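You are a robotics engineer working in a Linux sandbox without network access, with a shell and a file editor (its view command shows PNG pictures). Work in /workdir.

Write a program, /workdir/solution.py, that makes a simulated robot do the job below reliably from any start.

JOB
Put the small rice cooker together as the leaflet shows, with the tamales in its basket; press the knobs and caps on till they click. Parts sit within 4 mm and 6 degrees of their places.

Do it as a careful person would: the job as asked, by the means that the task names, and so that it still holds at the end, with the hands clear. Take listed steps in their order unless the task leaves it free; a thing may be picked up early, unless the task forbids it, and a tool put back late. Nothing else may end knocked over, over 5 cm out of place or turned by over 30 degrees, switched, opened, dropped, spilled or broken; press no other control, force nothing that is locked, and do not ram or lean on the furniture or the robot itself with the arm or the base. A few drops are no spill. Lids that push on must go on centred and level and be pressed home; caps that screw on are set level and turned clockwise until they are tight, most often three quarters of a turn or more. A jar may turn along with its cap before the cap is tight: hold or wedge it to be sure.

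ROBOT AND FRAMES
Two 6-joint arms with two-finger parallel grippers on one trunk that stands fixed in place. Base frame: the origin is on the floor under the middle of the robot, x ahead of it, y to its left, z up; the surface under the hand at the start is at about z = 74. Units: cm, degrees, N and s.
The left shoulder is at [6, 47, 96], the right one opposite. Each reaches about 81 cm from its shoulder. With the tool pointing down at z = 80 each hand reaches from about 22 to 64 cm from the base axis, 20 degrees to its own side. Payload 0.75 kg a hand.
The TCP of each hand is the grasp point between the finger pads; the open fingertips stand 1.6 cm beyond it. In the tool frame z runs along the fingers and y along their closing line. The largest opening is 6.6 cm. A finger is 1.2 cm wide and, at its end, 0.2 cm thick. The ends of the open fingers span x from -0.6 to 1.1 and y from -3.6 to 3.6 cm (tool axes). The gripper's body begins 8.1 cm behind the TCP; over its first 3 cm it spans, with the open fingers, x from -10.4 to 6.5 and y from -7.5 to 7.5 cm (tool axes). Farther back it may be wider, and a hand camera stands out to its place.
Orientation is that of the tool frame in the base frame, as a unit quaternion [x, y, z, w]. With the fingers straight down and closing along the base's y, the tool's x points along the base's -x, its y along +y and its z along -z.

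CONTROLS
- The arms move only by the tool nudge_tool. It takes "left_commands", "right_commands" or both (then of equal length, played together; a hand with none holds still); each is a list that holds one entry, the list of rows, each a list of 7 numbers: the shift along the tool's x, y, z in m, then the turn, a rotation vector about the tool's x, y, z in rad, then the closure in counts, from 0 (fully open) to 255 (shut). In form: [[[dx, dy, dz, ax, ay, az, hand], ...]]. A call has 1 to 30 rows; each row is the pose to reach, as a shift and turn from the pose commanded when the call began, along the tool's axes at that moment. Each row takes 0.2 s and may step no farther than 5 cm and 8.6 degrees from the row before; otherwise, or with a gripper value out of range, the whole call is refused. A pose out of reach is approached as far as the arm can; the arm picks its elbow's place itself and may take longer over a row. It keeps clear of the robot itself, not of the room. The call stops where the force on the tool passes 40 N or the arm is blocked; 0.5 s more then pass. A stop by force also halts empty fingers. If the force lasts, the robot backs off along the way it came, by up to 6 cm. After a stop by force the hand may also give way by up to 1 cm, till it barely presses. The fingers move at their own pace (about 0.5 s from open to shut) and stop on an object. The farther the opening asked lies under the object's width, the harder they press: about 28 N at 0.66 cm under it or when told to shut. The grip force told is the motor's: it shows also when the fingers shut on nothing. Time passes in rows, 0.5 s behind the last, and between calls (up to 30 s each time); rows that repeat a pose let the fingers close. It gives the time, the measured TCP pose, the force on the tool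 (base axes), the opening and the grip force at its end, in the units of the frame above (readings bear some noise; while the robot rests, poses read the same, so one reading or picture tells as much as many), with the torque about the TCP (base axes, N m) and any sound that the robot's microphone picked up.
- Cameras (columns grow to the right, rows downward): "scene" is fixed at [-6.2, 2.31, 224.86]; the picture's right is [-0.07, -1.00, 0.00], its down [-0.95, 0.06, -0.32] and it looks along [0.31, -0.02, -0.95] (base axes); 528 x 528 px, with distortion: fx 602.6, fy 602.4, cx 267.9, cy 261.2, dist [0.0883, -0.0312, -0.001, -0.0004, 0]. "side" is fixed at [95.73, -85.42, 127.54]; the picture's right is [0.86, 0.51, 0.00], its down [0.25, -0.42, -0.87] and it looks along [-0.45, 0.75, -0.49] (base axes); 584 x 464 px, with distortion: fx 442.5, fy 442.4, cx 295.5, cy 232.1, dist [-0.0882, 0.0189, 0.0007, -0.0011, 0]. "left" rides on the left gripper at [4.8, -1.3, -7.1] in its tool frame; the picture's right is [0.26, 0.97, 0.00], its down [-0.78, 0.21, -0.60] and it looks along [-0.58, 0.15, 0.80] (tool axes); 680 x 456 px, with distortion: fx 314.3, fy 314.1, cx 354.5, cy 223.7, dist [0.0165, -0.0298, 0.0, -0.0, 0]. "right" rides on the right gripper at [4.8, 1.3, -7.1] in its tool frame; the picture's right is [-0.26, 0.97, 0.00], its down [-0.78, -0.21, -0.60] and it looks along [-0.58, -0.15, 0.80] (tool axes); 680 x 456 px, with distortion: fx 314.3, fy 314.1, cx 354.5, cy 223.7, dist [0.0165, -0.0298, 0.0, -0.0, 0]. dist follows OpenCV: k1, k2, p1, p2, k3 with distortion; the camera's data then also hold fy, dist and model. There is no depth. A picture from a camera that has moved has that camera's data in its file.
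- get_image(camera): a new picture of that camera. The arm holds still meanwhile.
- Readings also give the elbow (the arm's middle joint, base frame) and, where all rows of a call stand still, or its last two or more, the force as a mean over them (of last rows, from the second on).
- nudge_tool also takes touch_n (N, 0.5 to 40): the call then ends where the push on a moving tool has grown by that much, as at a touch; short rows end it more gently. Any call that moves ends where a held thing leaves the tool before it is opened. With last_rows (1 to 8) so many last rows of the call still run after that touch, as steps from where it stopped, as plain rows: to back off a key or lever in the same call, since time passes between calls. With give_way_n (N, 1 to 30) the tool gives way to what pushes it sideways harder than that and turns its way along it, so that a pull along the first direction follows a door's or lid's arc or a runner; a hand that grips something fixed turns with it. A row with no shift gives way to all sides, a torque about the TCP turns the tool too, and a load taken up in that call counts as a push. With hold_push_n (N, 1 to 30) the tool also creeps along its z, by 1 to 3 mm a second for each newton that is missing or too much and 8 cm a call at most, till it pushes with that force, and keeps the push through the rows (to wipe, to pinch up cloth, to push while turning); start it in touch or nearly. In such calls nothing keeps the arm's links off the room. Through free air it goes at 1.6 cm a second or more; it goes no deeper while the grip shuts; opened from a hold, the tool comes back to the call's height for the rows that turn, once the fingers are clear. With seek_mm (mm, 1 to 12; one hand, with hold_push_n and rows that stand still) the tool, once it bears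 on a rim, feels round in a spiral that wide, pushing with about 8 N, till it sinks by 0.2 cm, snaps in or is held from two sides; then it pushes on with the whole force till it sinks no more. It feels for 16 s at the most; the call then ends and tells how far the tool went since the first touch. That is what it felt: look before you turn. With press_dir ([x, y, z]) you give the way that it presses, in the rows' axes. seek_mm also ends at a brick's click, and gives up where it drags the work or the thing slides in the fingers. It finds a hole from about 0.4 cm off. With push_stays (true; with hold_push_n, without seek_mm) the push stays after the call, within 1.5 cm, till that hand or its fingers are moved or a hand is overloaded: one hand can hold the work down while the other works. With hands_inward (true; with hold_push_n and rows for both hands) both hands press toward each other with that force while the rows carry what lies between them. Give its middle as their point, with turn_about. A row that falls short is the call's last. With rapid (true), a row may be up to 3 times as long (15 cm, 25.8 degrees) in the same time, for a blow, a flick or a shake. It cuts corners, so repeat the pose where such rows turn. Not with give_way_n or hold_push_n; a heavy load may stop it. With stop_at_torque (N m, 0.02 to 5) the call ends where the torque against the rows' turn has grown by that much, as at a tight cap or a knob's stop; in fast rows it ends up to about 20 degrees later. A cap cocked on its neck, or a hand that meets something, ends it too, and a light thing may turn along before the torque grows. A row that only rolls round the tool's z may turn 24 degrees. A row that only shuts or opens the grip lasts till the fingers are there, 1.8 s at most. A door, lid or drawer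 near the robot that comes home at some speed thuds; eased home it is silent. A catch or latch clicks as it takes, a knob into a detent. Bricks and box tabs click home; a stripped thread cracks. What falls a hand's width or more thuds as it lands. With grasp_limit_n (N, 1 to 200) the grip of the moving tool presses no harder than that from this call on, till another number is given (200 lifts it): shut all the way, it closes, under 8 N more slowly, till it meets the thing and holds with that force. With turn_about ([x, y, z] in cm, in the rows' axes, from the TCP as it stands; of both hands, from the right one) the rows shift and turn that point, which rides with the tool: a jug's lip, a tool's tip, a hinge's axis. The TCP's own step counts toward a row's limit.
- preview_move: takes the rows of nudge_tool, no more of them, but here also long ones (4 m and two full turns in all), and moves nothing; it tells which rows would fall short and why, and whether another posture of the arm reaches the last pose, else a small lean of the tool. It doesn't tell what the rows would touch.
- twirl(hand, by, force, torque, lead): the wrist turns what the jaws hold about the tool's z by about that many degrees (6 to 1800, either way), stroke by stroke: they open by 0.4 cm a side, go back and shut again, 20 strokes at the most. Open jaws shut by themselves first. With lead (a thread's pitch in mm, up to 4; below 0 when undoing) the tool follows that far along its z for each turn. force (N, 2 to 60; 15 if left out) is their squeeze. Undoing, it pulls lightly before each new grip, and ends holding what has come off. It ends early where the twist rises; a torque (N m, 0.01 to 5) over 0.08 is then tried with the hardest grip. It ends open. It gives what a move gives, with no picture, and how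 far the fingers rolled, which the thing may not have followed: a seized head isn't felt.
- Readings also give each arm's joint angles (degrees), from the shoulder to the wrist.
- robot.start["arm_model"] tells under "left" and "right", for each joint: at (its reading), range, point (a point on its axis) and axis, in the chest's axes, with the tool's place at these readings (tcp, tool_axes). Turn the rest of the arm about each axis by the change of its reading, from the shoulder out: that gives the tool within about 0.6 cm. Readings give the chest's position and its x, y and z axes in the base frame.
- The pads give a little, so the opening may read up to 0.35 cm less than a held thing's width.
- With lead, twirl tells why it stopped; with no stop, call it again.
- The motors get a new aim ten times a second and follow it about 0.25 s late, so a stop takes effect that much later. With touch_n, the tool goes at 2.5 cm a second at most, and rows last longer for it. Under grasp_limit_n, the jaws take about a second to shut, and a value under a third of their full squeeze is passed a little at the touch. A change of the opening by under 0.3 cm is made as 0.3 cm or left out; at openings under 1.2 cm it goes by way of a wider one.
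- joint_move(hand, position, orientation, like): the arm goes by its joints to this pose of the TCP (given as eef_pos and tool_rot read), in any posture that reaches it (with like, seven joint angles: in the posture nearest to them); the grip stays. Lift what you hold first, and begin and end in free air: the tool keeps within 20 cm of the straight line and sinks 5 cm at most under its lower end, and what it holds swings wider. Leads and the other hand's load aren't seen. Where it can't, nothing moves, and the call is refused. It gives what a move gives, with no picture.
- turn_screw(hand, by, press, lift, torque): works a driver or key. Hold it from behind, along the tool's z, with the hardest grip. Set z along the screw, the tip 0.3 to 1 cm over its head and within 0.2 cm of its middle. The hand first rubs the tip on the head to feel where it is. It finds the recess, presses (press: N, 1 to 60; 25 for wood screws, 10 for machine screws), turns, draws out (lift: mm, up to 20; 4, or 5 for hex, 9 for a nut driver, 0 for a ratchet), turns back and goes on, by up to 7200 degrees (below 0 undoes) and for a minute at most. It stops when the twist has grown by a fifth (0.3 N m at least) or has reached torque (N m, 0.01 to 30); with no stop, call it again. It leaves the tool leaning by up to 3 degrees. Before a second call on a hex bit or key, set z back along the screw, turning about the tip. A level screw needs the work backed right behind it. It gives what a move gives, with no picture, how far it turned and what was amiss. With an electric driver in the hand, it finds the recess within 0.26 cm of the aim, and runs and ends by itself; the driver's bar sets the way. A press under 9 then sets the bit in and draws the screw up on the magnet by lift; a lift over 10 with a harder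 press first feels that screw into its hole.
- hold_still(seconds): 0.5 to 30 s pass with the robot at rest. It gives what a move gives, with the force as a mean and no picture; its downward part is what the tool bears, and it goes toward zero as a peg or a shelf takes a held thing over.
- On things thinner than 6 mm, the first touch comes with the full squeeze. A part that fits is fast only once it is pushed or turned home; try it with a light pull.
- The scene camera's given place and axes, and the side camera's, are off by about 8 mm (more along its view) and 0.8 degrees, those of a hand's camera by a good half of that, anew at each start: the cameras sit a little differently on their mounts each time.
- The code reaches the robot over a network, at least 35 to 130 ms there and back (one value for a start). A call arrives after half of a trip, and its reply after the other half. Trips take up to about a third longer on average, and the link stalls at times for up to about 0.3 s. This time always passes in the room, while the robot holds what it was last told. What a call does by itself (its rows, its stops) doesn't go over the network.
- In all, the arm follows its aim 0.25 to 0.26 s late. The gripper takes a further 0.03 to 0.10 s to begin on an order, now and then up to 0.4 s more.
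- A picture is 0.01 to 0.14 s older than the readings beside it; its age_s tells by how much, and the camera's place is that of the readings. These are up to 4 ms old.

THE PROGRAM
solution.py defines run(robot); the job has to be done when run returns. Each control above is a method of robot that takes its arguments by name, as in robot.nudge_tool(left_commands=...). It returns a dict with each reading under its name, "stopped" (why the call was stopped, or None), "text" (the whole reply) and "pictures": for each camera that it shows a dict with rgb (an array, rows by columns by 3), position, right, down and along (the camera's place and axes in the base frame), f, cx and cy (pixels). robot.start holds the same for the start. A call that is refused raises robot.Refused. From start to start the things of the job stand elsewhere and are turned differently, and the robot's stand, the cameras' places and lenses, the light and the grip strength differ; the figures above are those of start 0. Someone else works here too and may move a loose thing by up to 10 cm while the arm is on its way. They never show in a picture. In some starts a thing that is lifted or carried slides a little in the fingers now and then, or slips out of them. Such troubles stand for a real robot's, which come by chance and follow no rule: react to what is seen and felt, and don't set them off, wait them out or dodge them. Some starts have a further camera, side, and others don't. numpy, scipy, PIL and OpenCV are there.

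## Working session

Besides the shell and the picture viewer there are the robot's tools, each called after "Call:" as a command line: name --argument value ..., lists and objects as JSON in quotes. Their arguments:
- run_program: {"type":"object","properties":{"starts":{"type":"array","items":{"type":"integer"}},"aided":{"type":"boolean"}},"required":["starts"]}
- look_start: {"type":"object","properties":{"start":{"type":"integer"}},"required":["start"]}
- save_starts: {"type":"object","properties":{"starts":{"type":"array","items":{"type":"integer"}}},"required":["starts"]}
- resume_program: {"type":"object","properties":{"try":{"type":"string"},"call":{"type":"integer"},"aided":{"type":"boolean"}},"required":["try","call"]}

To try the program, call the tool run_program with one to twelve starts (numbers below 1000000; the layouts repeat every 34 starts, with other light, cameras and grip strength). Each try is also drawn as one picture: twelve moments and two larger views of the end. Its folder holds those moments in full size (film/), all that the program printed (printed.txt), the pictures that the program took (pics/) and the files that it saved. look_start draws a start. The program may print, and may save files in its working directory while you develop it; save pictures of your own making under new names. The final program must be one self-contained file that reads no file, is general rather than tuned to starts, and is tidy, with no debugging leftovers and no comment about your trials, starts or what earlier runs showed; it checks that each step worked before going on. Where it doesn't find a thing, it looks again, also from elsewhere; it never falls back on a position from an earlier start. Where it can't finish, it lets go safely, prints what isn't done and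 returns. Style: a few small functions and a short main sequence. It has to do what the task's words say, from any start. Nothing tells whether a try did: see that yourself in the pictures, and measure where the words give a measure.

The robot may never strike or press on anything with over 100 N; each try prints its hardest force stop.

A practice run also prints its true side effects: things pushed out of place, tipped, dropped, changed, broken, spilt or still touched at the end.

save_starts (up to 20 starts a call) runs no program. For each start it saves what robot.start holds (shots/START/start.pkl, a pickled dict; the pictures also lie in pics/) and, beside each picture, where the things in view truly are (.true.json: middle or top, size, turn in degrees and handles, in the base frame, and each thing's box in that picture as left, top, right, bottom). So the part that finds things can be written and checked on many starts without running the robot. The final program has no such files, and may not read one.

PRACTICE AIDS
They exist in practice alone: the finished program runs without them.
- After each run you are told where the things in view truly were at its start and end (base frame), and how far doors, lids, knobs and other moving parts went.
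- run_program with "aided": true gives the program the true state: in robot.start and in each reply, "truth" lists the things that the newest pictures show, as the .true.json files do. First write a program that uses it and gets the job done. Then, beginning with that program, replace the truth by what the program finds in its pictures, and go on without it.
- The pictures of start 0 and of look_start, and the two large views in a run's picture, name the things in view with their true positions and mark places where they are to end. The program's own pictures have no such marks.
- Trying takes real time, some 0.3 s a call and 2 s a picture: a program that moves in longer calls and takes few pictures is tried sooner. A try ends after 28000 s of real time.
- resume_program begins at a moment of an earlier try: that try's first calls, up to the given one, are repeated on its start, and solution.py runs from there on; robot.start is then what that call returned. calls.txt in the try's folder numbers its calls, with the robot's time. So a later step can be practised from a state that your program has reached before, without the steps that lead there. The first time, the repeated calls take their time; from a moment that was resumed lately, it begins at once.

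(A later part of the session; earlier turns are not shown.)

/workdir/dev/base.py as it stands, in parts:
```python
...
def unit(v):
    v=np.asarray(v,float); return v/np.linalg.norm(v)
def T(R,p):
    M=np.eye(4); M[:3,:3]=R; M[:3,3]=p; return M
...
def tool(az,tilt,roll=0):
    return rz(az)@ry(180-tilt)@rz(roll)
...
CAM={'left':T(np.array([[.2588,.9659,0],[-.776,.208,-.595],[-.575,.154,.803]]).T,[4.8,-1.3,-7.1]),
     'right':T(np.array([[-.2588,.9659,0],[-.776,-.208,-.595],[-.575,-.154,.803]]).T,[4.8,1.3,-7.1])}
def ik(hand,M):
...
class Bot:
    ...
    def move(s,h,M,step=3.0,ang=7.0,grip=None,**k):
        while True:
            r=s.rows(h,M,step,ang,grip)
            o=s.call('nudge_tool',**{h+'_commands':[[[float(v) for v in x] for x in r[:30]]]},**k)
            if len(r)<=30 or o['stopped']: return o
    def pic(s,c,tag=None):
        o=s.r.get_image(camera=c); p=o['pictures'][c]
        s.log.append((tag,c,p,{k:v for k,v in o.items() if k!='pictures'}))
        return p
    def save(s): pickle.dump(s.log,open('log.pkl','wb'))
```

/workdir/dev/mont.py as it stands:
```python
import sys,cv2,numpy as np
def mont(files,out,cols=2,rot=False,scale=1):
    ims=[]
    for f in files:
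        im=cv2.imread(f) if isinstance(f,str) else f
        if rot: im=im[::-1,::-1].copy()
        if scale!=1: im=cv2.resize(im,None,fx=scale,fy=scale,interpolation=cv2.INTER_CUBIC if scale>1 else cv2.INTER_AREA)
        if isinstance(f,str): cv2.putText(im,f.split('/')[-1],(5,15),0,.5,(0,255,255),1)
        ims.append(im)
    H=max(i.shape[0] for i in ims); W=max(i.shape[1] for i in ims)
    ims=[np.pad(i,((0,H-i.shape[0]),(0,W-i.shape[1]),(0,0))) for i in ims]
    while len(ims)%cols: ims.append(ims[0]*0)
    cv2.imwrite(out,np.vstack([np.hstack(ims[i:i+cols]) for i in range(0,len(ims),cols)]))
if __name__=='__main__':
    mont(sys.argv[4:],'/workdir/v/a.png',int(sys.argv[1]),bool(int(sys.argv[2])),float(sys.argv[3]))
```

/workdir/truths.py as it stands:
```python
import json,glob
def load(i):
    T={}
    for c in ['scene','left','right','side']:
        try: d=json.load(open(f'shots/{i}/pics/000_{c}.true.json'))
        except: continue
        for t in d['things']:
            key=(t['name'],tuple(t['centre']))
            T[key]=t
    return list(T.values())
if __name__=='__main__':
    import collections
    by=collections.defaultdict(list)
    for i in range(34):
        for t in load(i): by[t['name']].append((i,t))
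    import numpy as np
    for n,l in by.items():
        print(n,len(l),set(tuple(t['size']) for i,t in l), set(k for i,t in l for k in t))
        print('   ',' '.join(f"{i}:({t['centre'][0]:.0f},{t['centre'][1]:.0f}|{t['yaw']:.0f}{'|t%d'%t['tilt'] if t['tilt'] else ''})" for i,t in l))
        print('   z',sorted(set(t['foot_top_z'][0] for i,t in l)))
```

View /workdir/v/a.png

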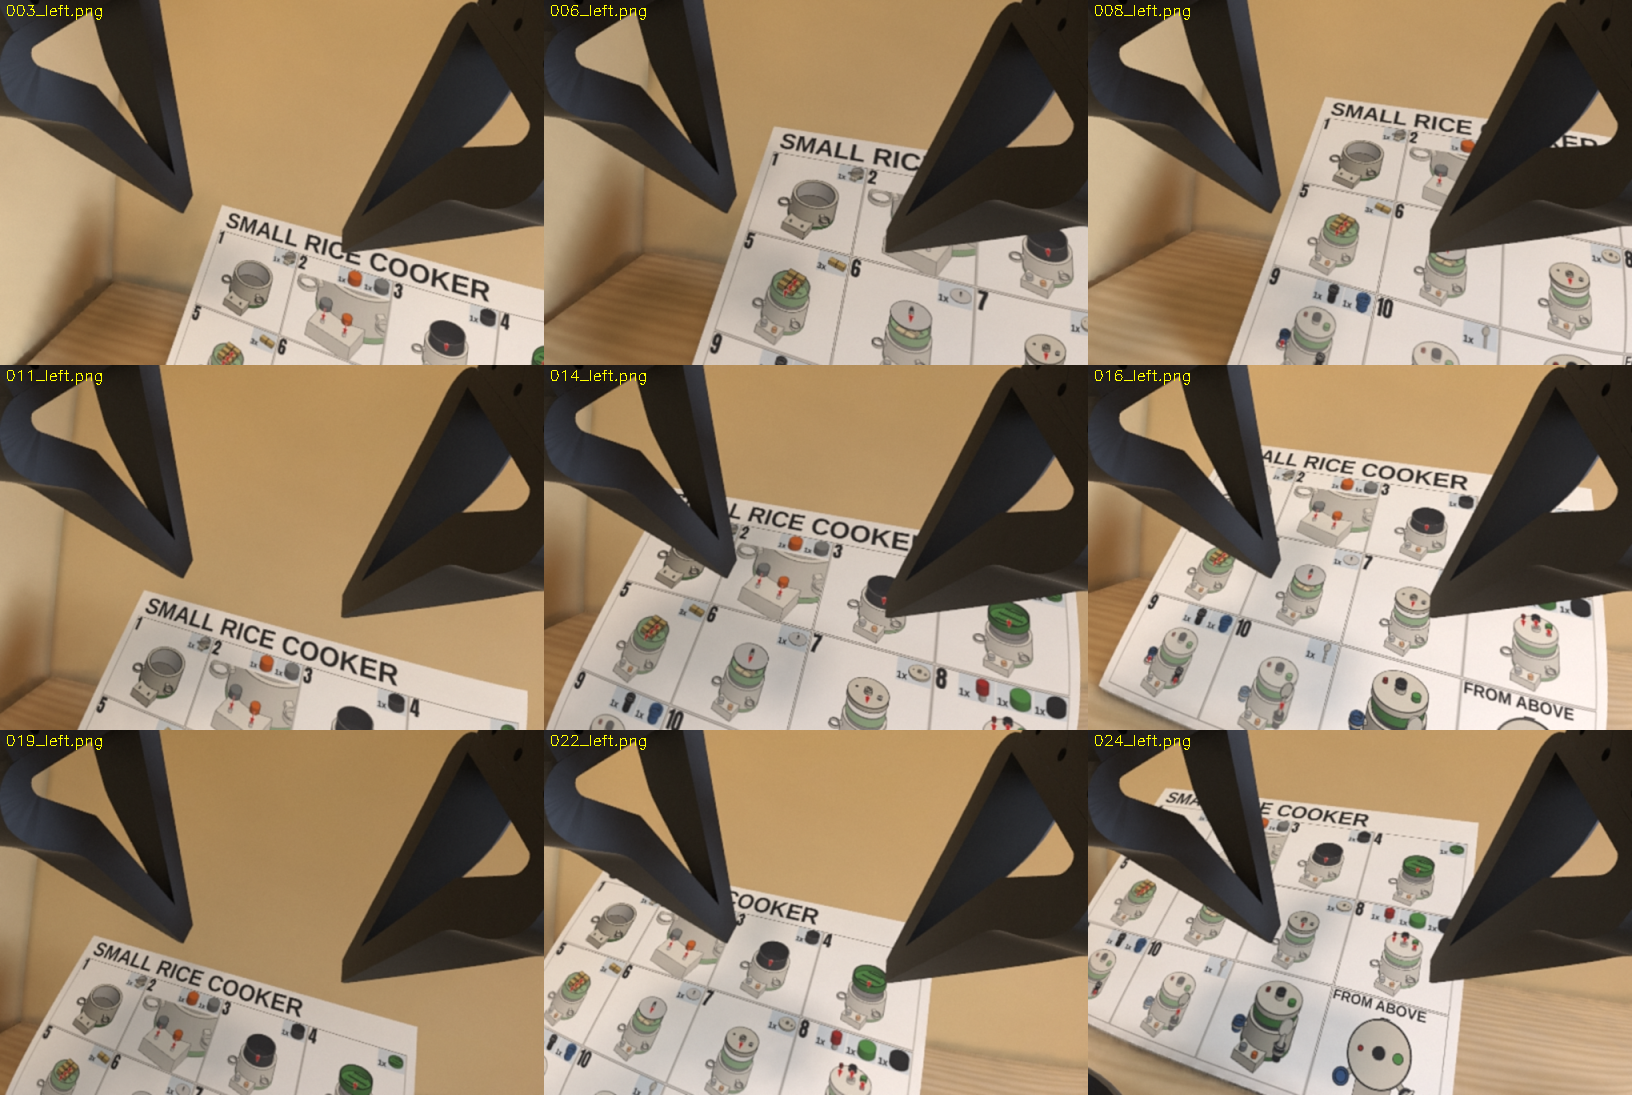

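```bash
cd /workdir/dev; cat >> base.py <<'E'
def aim(h,R,target,dist,uv=(354,150)):
    d=R@CAM[h][:3,:3]@unit([(uv[0]-354.5)/314,(uv[1]-223.7)/314,1])
    return T(R,np.array(target,float)-d*dist-R@CAM[h][:3,3])
E
cat > ex1.py <<'E'
def run(robot):
    b=Bot(robot)
    o=b.move('left',T(tool(0,0),[45,25,102]))
    B0=np.array([69,3.4,74]);u=unit([.19,.98,0]);v=np.array([.98*.5,-.19*.5,.866])
    for (i,j) in ((2,2),(3,1),(0,1),(0,0),(1,0)):
        c=B0+u*(5.5+10.4*i)+v*(6+10*j)
        M=aim('left',tool(-15,30),c,14 if j else 15,(354,200))
        b.move('left',T(M[:3,:3],M[:3,3]+[-4,0,5]))
        o=b.move('left',M); print(M[:3,3],ik('left',M)[1],o['stopped'],o['left_eef_pos'])
        b.pic('left')
        b.move('left',T(M[:3,:3],M[:3,3]+[-4,0,8]))
    for c,d,R in (([64.6,36.8,75],14,tool(-15,10)),([52.7,37.7,75.5],14,tool(-15,10)),([35.6,39.6,77],19,tool(-15,0)),([42,26,76],15,tool(-15,0)),([55,22,82],22,tool(-25,0))):
        M=aim('left',R,c,d)
        b.move('left',T(M[:3,:3],[*M[:2,3],95]))
        o=b.move('left',M); print(M[:3,3],ik('left',M)[1],o['stopped'],o['left_eef_pos'])
        b.pic('left')
        b.move('left',T(M[:3,:3],[*M[:2,3],95]))
    b.move('left',T(tool(-15,0),[35,35,100]))
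    for c,d,R in (([38,0,79],15,tool(45,10)),([43,-9,80],15,tool(45,10)),([49,0,83],22,tool(45,10)),([31.8,-23,78],14,tool(35,10)),([41.5,-22,79],14,tool(35,10)),([36,-39,78],17,tool(15,10)),([60.3,-22.9,77],20,tool(25,10)),([62.3,-42.9,84],20,tool(0,45))):
        M=aim('right',R,c,d)
        b.move('right',T(M[:3,:3],[*M[:2,3],98]))
        o=b.move('right',M); print(M[:3,3],ik('right',M)[1],o['stopped'],o['right_eef_pos'])
        b.pic('right')
        b.move('right',T(M[:3,:3],[*M[:2,3],98]))
    b.save()
E
cat base.py ex1.py > ../solution.py
```

```text
(no output)
```

Call:
run_program --starts '[0]'

```text
start 0: the program ran to its end; ended at 79 s after 74 calls; force stops 0; side effects: none; picture: runs/005_start0/film.png
truly, at the start (base frame, cm): small cooker body middle [49.1, -0.1, 79.7], turned -90.0 degrees; small inner pot middle [55.4, 22.0, 79.1], turned -90.0 degrees; steamer basket middle [60.3, -22.9, 76.9], turned 95.0 degrees; tamale middle [30.8, 21.5, 75.5], turned -170.0 degrees; tamale middle [53.5, 47.7, 75.4], turned 60.0 degrees; tamale middle [42.1, 26.2, 75.5], turned -180.0 degrees; inner lid middle [36.1, -39.0, 77.0], turned 38.0 degrees; outer lid middle [35.6, 39.6, 76.3], turned 6.0 degrees; float valve middle [64.6, 36.8, 75.3], turned -113.0 degrees; drip cup middle [31.8, -23.0, 76.8], turned 86.0 degrees; paddle holder middle [41.5, -22.2, 77.4], turned -91.0 degrees; rice paddle middle [62.3, -42.9, 82.9], turned -174.0 degrees; lid knob middle [52.7, 37.7, 75.5], turned -125.0 degrees; vent cap middle [57.2, -55.6, 74.8], turned 123.0 degrees; timer knob middle [32.4, 4.5, 74.9], turned 115.0 degrees; button cap middle [60.4, 32.3, 75.2], turned -88.0 degrees
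truly, at the end (base frame, cm): small cooker body middle [49.1, -0.1, 79.7], turned -90.0 degrees; small inner pot middle [55.4, 22.0, 79.1], turned -90.0 degrees; steamer basket middle [60.3, -22.9, 76.9], turned 95.0 degrees; tamale middle [30.8, 21.5, 75.5], turned -170.0 degrees; tamale middle [53.5, 47.7, 75.4], turned 60.0 degrees; tamale middle [42.1, 26.2, 75.5], turned -180.0 degrees; inner lid middle [36.1, -39.0, 77.0], turned 38.0 degrees; outer lid middle [35.6, 39.6, 76.3], turned 6.0 degrees; float valve middle [64.6, 36.8, 75.3], turned -113.0 degrees; drip cup middle [31.8, -23.0, 76.8], turned 86.0 degrees; paddle holder middle [41.5, -22.2, 77.4], turned -91.0 degrees; rice paddle middle [62.3, -42.9, 82.9], turned -174.0 degrees; lid knob middle [52.7, 37.7, 75.5], turned -125.0 degrees; vent cap middle [57.2, -55.6, 74.8], turned 123.0 degrees; timer knob middle [32.4, 4.5, 74.9], turned 115.0 degrees; button cap middle [60.4, 32.3, 75.2], turned -88.0 degrees
[82.27987309 27.3151213  99.41077764] 71.83584952214639 None [61.82, 26.17, 103.27]
[79.35934019 38.47500425 90.75077764] 65.10500774798889 None [69.38, 33.03, 98.5]
[73.42093888  7.84535538 90.75077764] 69.42069761266602 None [69.81, 30.97, 97.84]
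[67.64617642  8.888562   82.5653175 ] 63.08439122921619 None [64.11, 8.78, 87.0]
[69.62564353 19.09844496 82.5653175 ] 59.73472027236446 None [69.93, 18.97, 85.07]
[63.07387982 37.09235924 80.56339336] 54.63570295158356 None [63.74, 36.9, 83.5]
[51.17387982 37.99235924 81.06339336] 42.86321892196127 None [51.73, 37.91, 82.84]
[33.05008747 39.64438984 87.33655868] 30.237886758913948 None [32.77, 39.71, 88.26]
[41.03383931 26.0378598  82.66570422] 41.36680833076985 None [41.39, 25.82, 83.15]
[51.32761671 22.69758796 95.08969953] 54.859973528263026 None [51.48, 22.62, 95.37]
[36.35049118 -1.28405917 85.40277032] 52.271887992542844 None [36.61, -0.72, 86.11]
[ 41.35049118 -10.28405917  86.40277032] 48.55730790024055 None [41.67, -10.07, 88.51]
[44.18504946 -3.42100149 95.26475424] 57.682055748368064 None [44.28, -3.23, 95.87]
[ 30.4509232  -23.75600234  83.56534405] 31.16403736237669 None [30.7, -23.62, 84.69]
[ 40.1509232  -22.75600234  84.56534405] 39.28703775433388 None [40.57, -22.4, 85.24]
[ 32.8409327  -39.36382359  86.07762287] 26.31586375754466 None [32.86, -39.4, 86.92]
[ 55.66406639 -24.20347289  87.58990169] 52.403019012980515 None [56.13, -23.93, 88.29]
[ 52.33289937 -42.12211743  89.94884389] 33.548516483228035 None [52.68, -42.4, 91.61]
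```

```bash
cd /workdir; cat runs/005_start0/calls.txt | head -30; ls runs/005_start0/pics/*.png; python3 dev/mont.py 2 1 1.2 $(ls runs/005_start0/pics/*left.png | sed -n '2p;3p;5p;6p')
```

```text
1 1.5 s nudge_tool
2 3.4 s nudge_tool
3 4.3 s nudge_tool
4 4.3 s get_image
5 5.1 s nudge_tool
6 6.5 s nudge_tool
7 7.2 s nudge_tool
8 7.3 s get_image
9 8.0 s nudge_tool
10 8.8 s nudge_tool
11 9.6 s nudge_tool
12 9.6 s get_image
13 10.4 s nudge_tool
14 12.5 s nudge_tool
15 13.3 s nudge_tool
16 13.3 s get_image
17 14.3 s nudge_tool
18 15.6 s nudge_tool
19 16.8 s nudge_tool
20 16.8 s get_image
21 18.0 s nudge_tool
22 19.9 s nudge_tool
23 21.5 s nudge_tool
24 21.6 s get_image
25 22.9 s nudge_tool
26 24.5 s nudge_tool
27 26.0 s nudge_tool
28 26.1 s get_image
29 27.6 s nudge_tool
30 29.4 s nudge_tool
runs/005_start0/pics/000_left.png
runs/005_start0/pics/000_right.png
runs/005_start0/pics/000_scene.png
runs/005_start0/pics/000_side.png
runs/005_start0/pics/004_left.png
runs/005_start0/pics/009_left.png
runs/005_start0/pics/013_left.png
runs/005_start0/pics/018_left.png
runs/005_start0/pics/023_left.png
runs/005_start0/pics/028_left.png
runs/005_start0/pics/032_left.png
runs/005_start0/pics/037_left.png
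runs/005_start0/pics/042_left.png
runs/005_start0/pics/047_left.png
runs/005_start0/pics/053_right.png
runs/005_start0/pics/057_right.png
runs/005_start0/pics/062_right.png
runs/005_start0/pics/067_right.png
runs/005_start0/pics/072_right.png
runs/005_start0/pics/077_right.png
runs/005_start0/pics/082_right.png
runs/005_start0/pics/086_right.png
```

View /workdir/v/a.png

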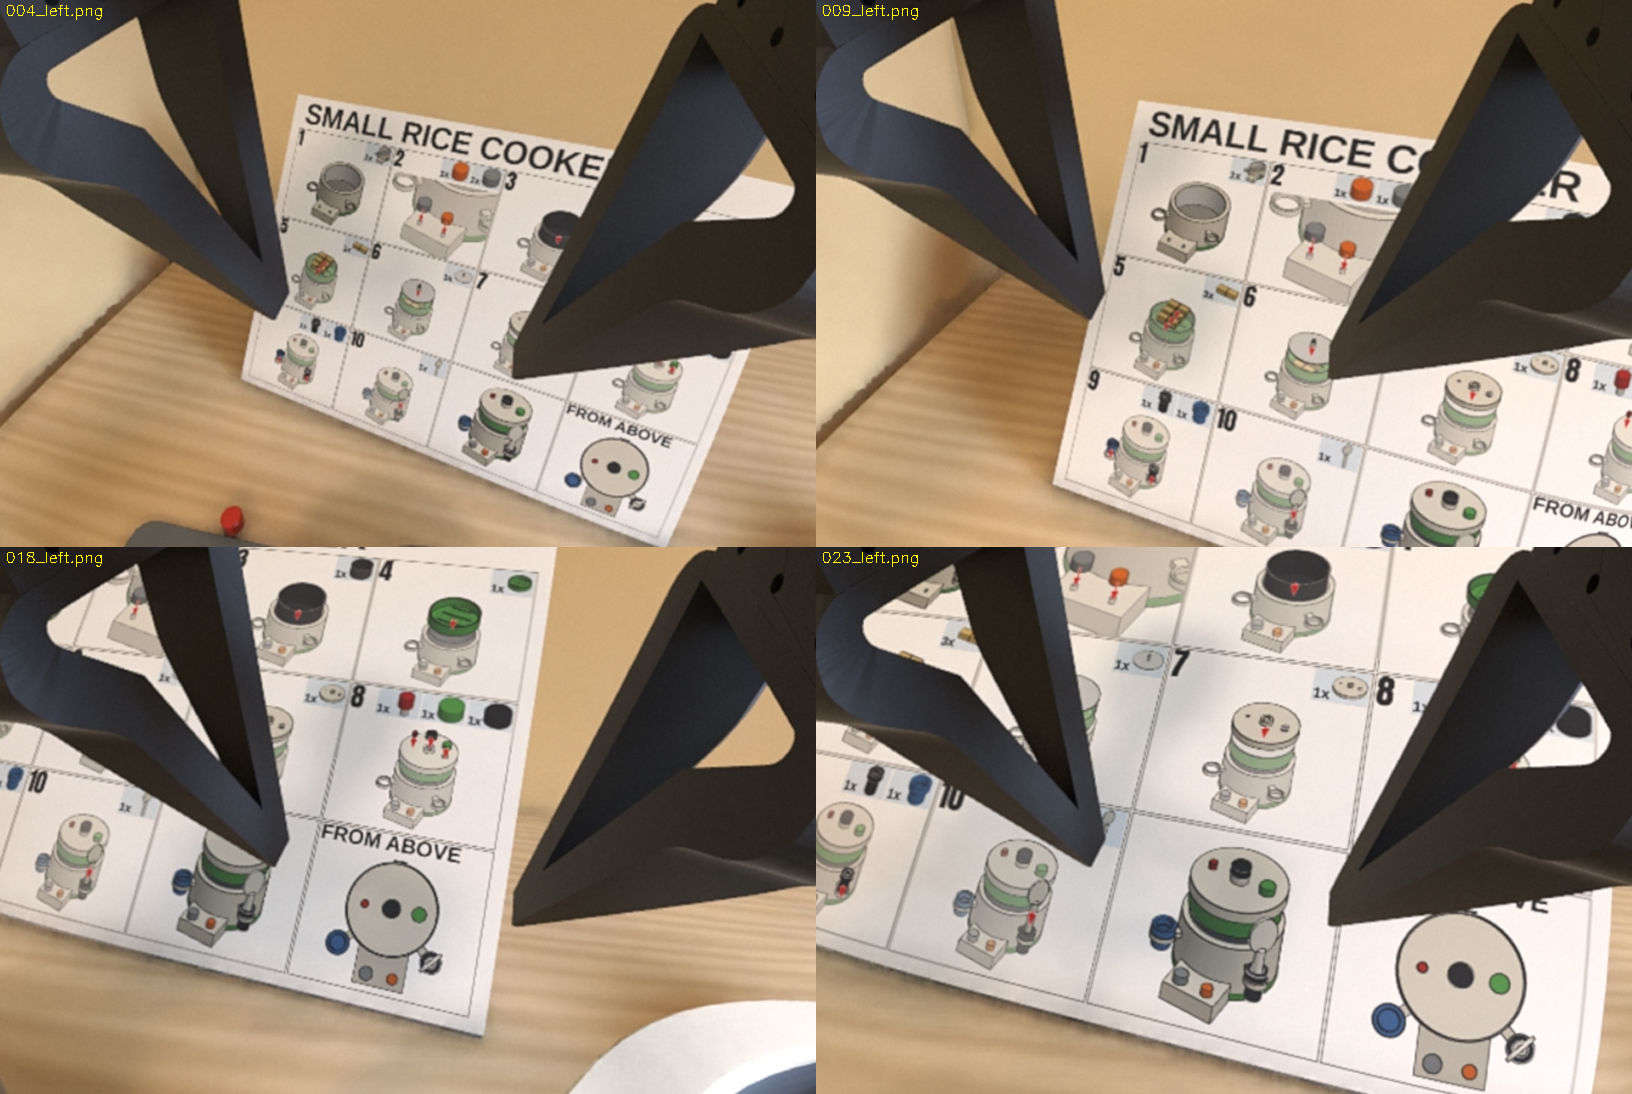

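```bash
cd /workdir; python3 -c "
import cv2,numpy as np,sys
sys.path.insert(0,'dev')
from mont import mont
def c(f,x,y,r): 
    im=cv2.imread(f)[::-1,::-1]; im=np.pad(im,((100,100),(100,100),(0,0))); x+=100;y+=100
    return cv2.resize(im[y-r:y+r,x-r:x+r],(500,500),interpolation=cv2.INTER_CUBIC)
a='runs/005_start0/pics/'
mont([c(a+'023_left.png',540,375,85),c(a+'023_left.png',345,320,80),c(a+'018_left.png',375,70,45),c('runs/004_start0/pics/006_left.png',305,375,50),c(a+'009_left.png',295,275,45),c(a+'018_left.png',328,312,65)],'v/a.png',3)
mont([a+f for f in ['028_left.png','032_left.png','037_left.png','042_left.png']],'v/b.png',2,True,1.2)
mont([a+f for f in ['047_left.png','053_right.png','057_right.png','062_right.png']],'v/c.png',2,True,1.2)
mont([a+f for f in ['067_right.png','072_right.png','077_right.png','082_right.png','086_right.png']],'v/d.png',3,True,.9)
"
```

```text
(no output)
```

View /workdir/v/a.png

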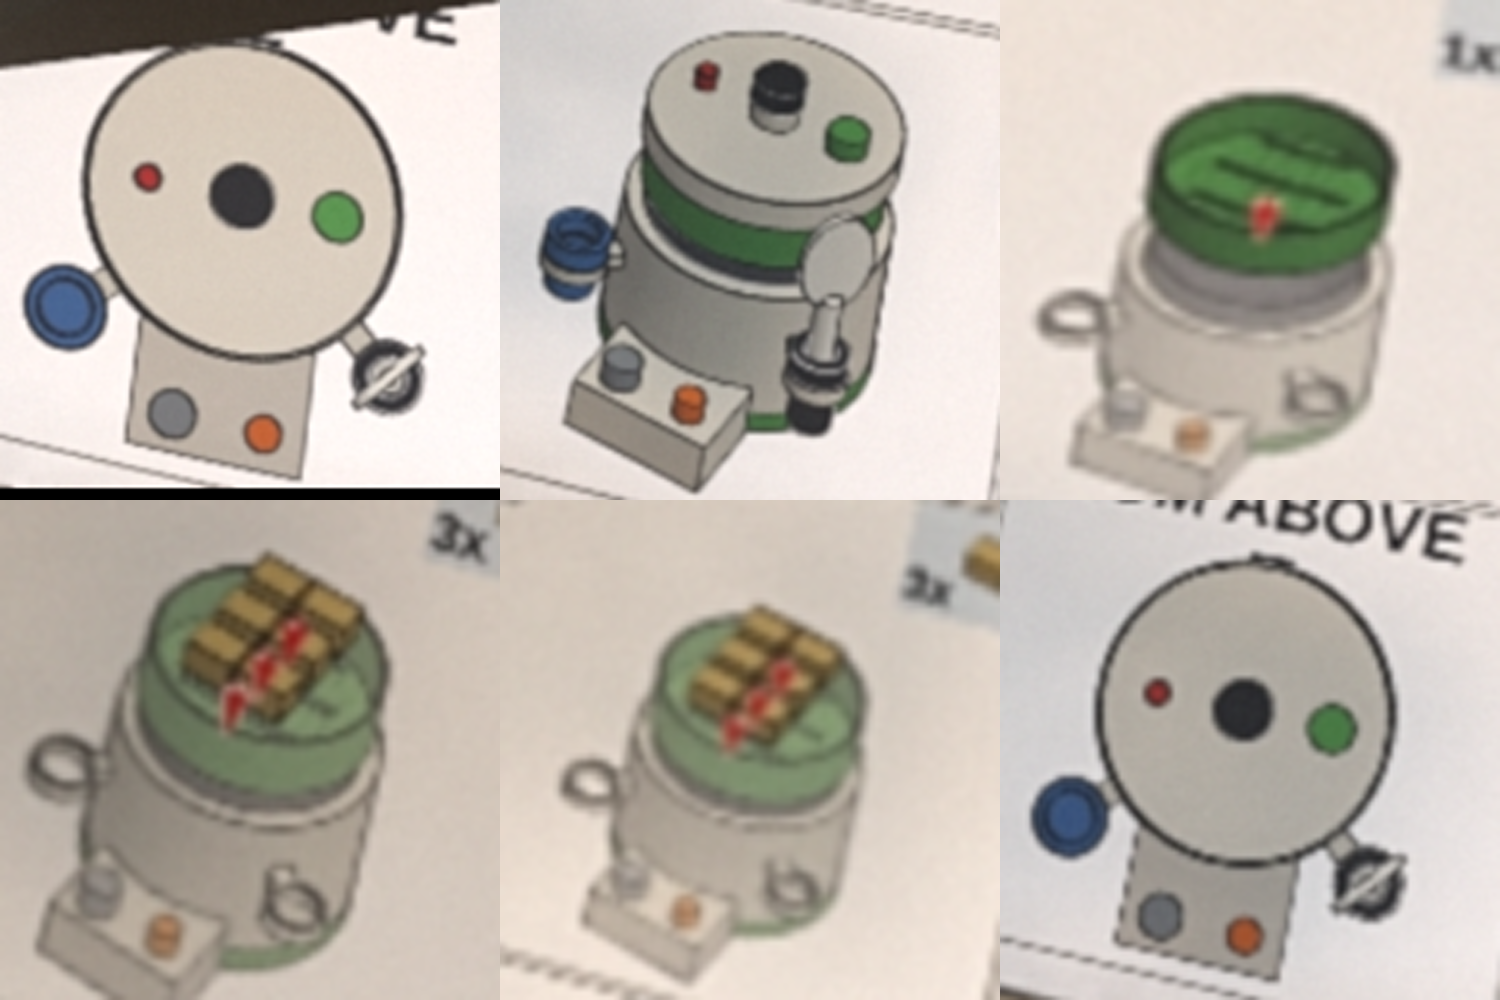

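View /workdir/v/b.png

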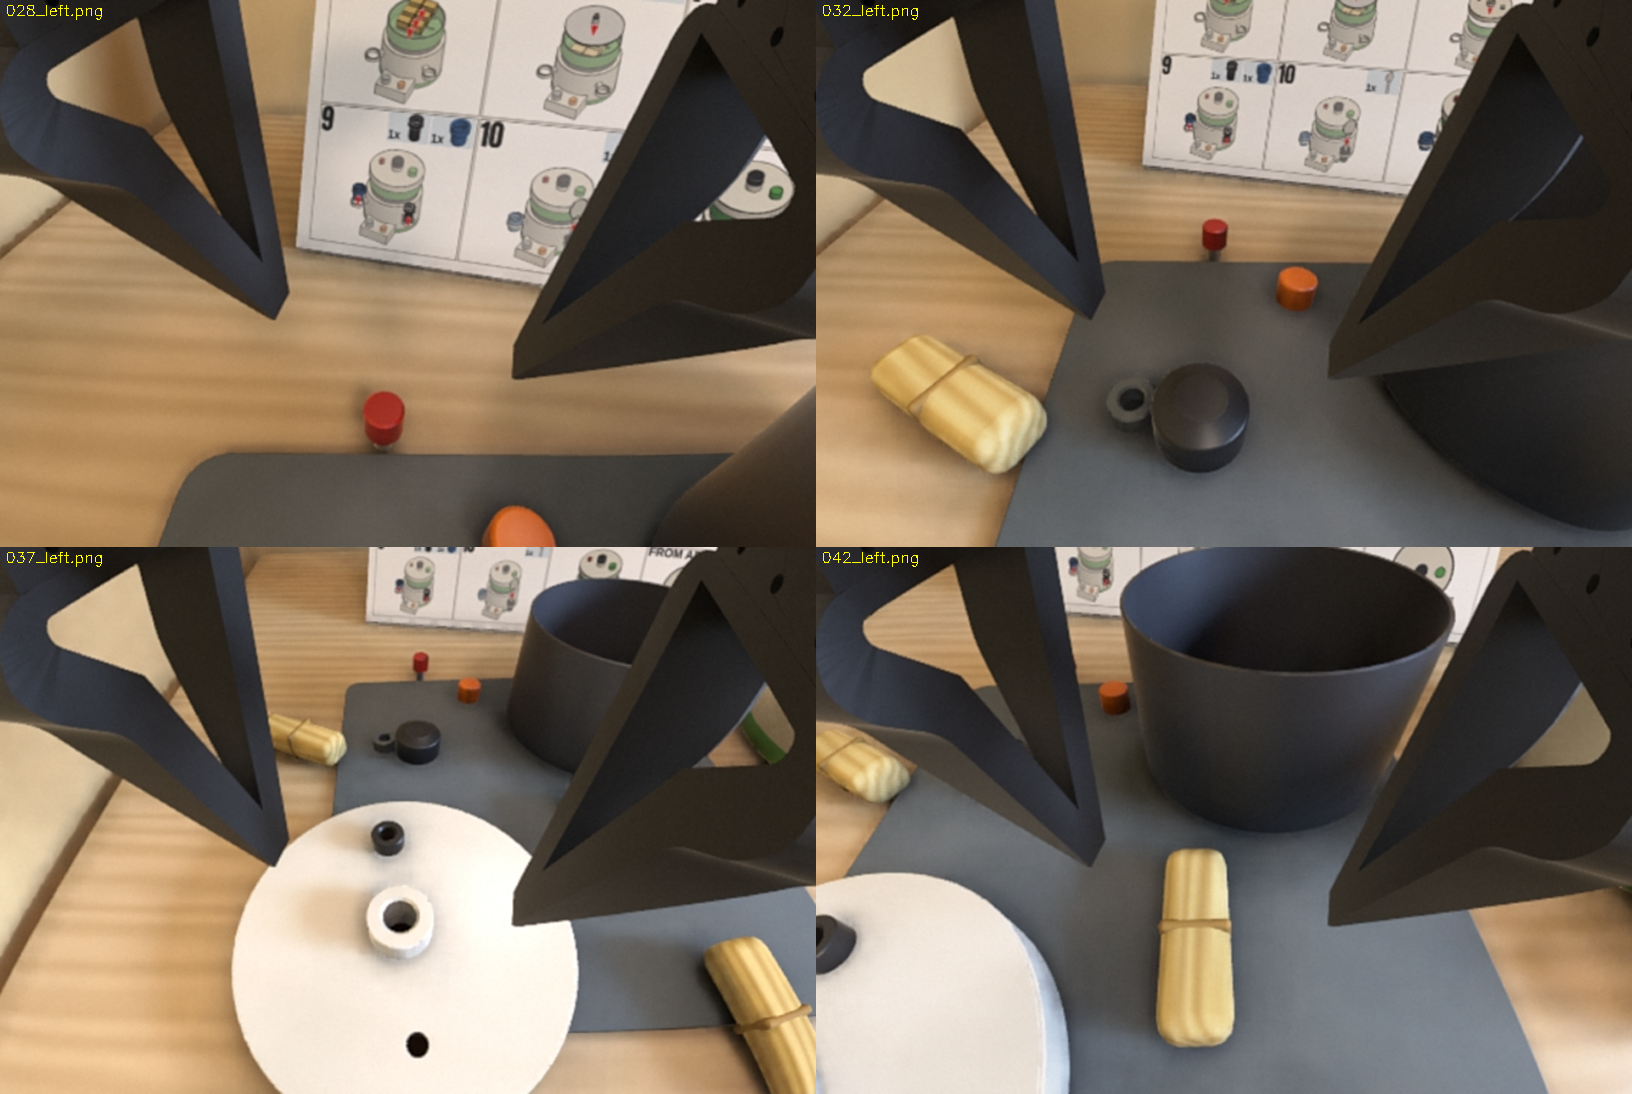

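View /workdir/v/c.png

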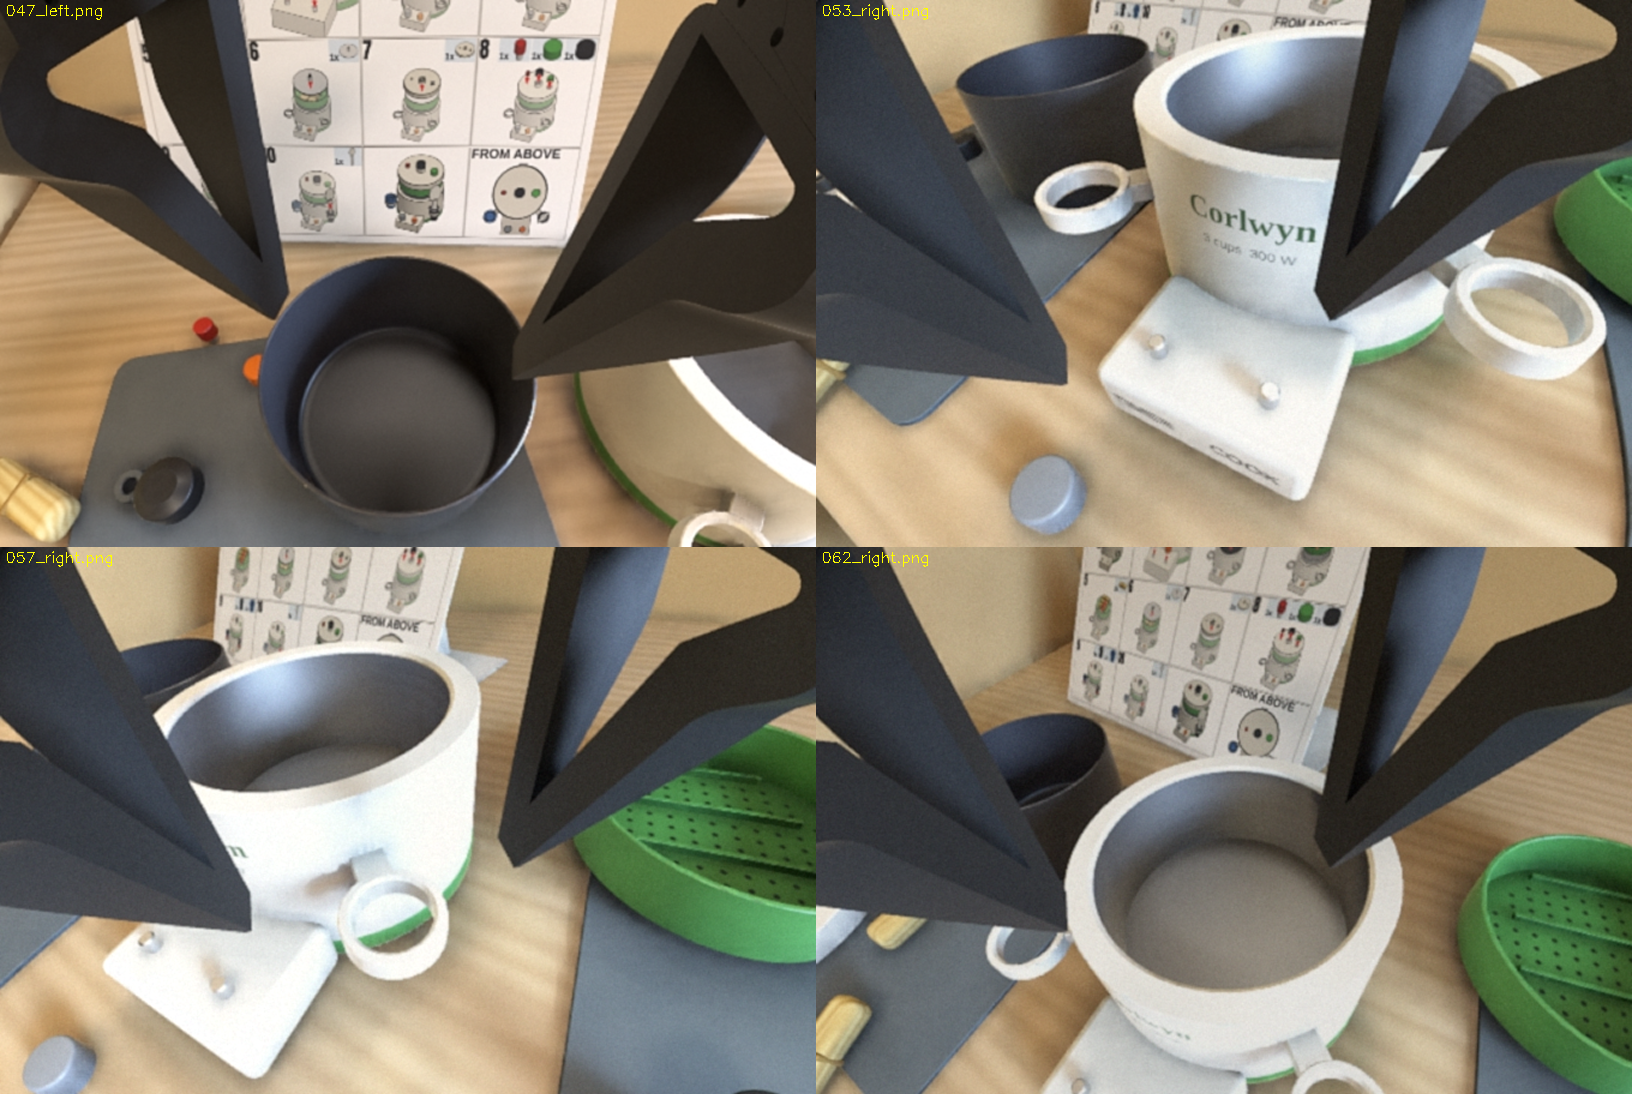

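View /workdir/v/d.png

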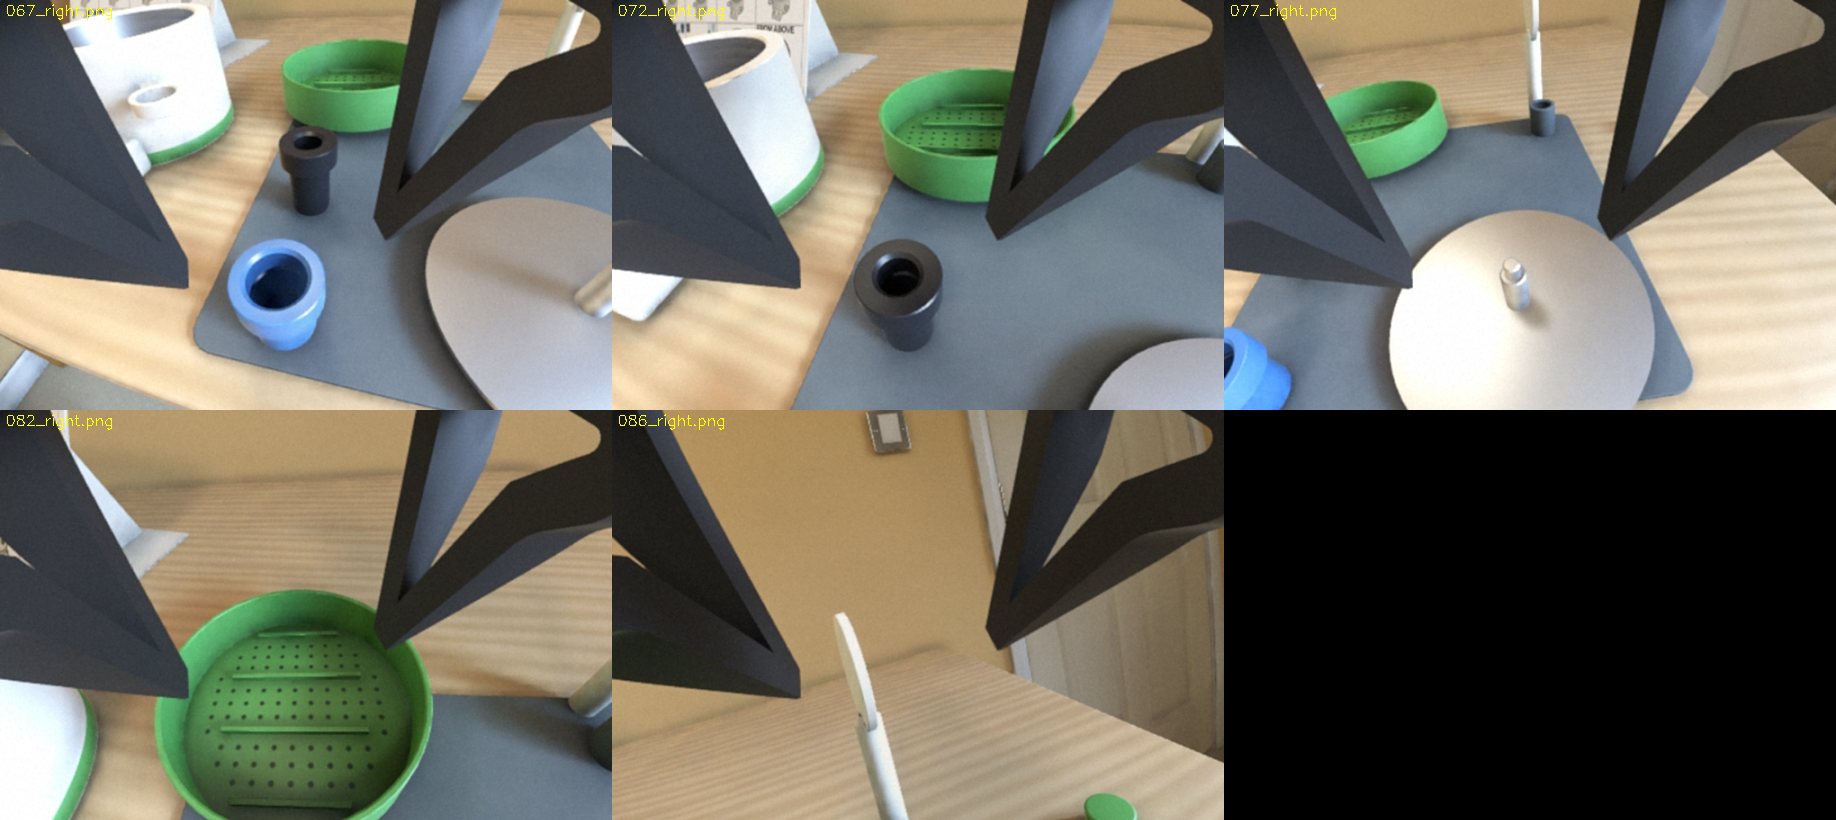

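```bash
cd /workdir
cd dev; cat > base.py <<'E'
import numpy as np, cv2, pickle, time
from scipy.spatial.transform import Rotation as Rot
SH={'left':np.array([6.,47,96]),'right':np.array([6.,-47,96])}
def unit(v):
    v=np.asarray(v,float); return v/np.linalg.norm(v)
def T(R,p):
    M=np.eye(4); M[:3,:3]=R; M[:3,3]=p; return M
def inv(M): return T(M[:3,:3].T,-M[:3,:3].T@M[:3,3])
def rz(a): return Rot.from_euler('z',a,degrees=True).as_matrix()
def ry(a): return Rot.from_euler('y',a,degrees=True).as_matrix()
def rx(a): return Rot.from_euler('x',a,degrees=True).as_matrix()
def tool(az,tilt,roll=0):
    return rz(az)@ry(180-tilt)@rz(roll)
def campose(p):
    return T(Rot.from_matrix(np.array([p['right'],p['down'],p['along']],float).T).as_matrix(),p['position'])
CAM={'left':T(Rot.from_matrix(np.array([[.256,.9666,0],[-.776,.2055,-.5963],[-.5763,.153,.8028]]).T).as_matrix(),[4.82,-1.31,-7.1]),
     'right':T(Rot.from_matrix(np.array([[-.256,.9666,0],[-.776,-.2055,-.5963],[-.5763,-.153,.8028]]).T).as_matrix(),[4.82,1.31,-7.1])}
A,B=30.59,30.0
def ik(hand,M):
    w=M[:3,3]-20*M[:3,2]-SH[hand]
    az=np.degrees(np.arctan2(w[1],w[0])); r=np.hypot(w[0],w[1]); d=np.hypot(r,w[2])
    if d>A+B-0.05: return None,d
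    q2=90-np.degrees(np.arctan2(w[2],r))-np.degrees(np.arccos((A*A+d*d-B*B)/(2*A*d)))
    e=180-np.degrees(np.arccos((A*A+B*B-d*d)/(2*A*B)))
    F=rz(az)@ry(q2+e)
    q5,q6,q7=Rot.from_matrix(F.T@M[:3,:3]).as_euler('ZYZ',degrees=True)
    return np.array([az,q2,e,q5,q6,q7]),d
def fk(hand,q):
    U=rz(q[0])@ry(q[1]); F=U@ry(q[2]); R=F@rz(q[3])@ry(q[4])@rz(q[5])
    return T(R,SH[hand]+A*U[:,2]+B*F[:,2]+20*R[:,2])
def aim(h,R,target,dist,uv=(354,150)):
    d=R@CAM[h][:3,:3]@unit([(uv[0]-354.5)/314,(uv[1]-223.7)/314,1])
    return T(R,np.array(target,float)-d*dist-R@CAM[h][:3,3])
class Bot:
    def __init__(s,robot):
        s.r=robot; s.last=robot.start; s.grip={'left':0,'right':0}; s.log=[]; s.moves=[]
        s.cmd={h:s.pose(h) for h in SH}
    def pose(s,h): return T(Rot.from_quat(s.last[h+'_tool_rot']).as_matrix(),s.last[h+'_eef_pos'])
    def call(s,name,**k):
        s.last=getattr(s.r,name)(**k)
        s.moves.append((name,{h:s.cmd[h].copy() for h in SH},{k:v for k,v in s.last.items() if k not in('pictures','text')}))
        return s.last
    def jmove(s,h,M):
        s.cmd[h]=M
        return s.call('joint_move',hand=h,position=M[:3,3].tolist(),orientation=Rot.from_matrix(M[:3,:3]).as_quat().tolist())
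    def move(s,h,M,step=3.0,ang=7.0,grip=None,rest=2,**k):
        D=inv(s.cmd[h])@M
        rv=Rot.from_matrix(D[:3,:3]).as_rotvec()
        n=int(max(1,np.ceil(np.linalg.norm(D[:3,3])/step),np.ceil(np.degrees(np.linalg.norm(rv))/ang)))
        if grip is not None: s.grip[h]=grip
        r=[[*(D[:3,3]*k/n/100),*(rv*k/n),s.grip[h]] for k in list(range(1,n+1))+[n]*rest]
        s.cmd[h]=M
        return s.call('nudge_tool',**{h+'_commands':[[[float(v) for v in x] for x in r[:30]]]},**k)
    def pic(s,c,tag=None):
        o=s.r.get_image(camera=c); p=o['pictures'][c]
        s.log.append(dict(tag=tag,cam=c,pic=p,read={k:v for k,v in s.last.items() if k not in('pictures','text','arm_model')},truth=o.get('truth'),cmd=s.cmd.get(c)))
        return p
    def save(s): pickle.dump((s.log,s.moves),open('log.pkl','wb'))
E
cat > ex1.py <<'E'
def run(robot):
    t0=time.time()
    b=Bot(robot); rng=np.random.default_rng(int(robot.start['pictures']['scene']['f']*10))
    park={h:T(tool(-s*88,0),[7,s*19,104]) for h,s in (('left',1),('right',-1))}
    for h in SH:
        b.jmove(h,T(tool(-(45 if h=='left' else -45),0),[28,25 if h=='left' else -25,106]))
        o=b.move(h,park[h]); print(o['stopped'],o[h+'_eef_pos'])
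    b.pic('scene','parked')
    tr={t['name']:np.array(t['centre']) for t in b.log[-1]['truth']} if isinstance(b.log[-1]['truth'],list) else None
    print(str(b.log[-1]['truth'])[:200])
    for h,s in (('left',1),('right',-1)):
        b.move(h,T(tool(-45*s,10),[30,22*s,104]))
        n=0
        while n<14:
            name=rng.choice(['small cooker body','small cooker body','small inner pot' if s>0 else 'steamer basket','outer lid' if s>0 else 'inner lid'])
            c=tr[name]+[0,0,2]; d=c-SH[h]
            az=np.degrees(np.arctan2(d[1],d[0]))+rng.uniform(-40,40)
            M=aim(h,tool(az,rng.uniform(0,40)),c,rng.uniform(22,32),(354,110))
            q,d=ik(h,M)
            if d>58 or M[2,3]<(94 if M[1,3]*s>-12 else 99) or M[1,3]*s>52 or abs(q[4])<20: continue
            if s<0 and np.linalg.norm(M[:2,3]-tr.get('rice paddle',np.zeros(3))[:2])<14 and M[2,3]<97: continue
            n+=1
            o=b.move(h,M)
            if o['stopped']: print(o['stopped'])
            b.pic(h,'cal')
        M=T(tool(-45*s,40),[47,4*s,99]); b.move(h,M); q0=ik(h,M)[0]
        for k in list(np.arange(0,3.1,.5))+list(np.arange(2.5,-3.1,-.5))+list(np.arange(-2.5,0.1,.5)):
            b.move(h,fk(h,q0+k*np.array([1,-1,1,2,2,2])),rest=1)
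            if k in (3,-3) or (k==0): b.pic(h,'hyst')
        b.move(h,T(tool(-45*s,80),[40,15*s,108]))
        for g in (0,80,160,255):
            b.move(h,b.cmd[h],grip=g,rest=4); b.pic(h,'finger')
        b.move(h,T(tool(-45*s,10),[30,22*s,104]),grip=0)
        b.move(h,park[h])
    b.save(); print(time.time()-t0)
E
cat base.py ex1.py > ../solution.py
```

```text
(no output)
```

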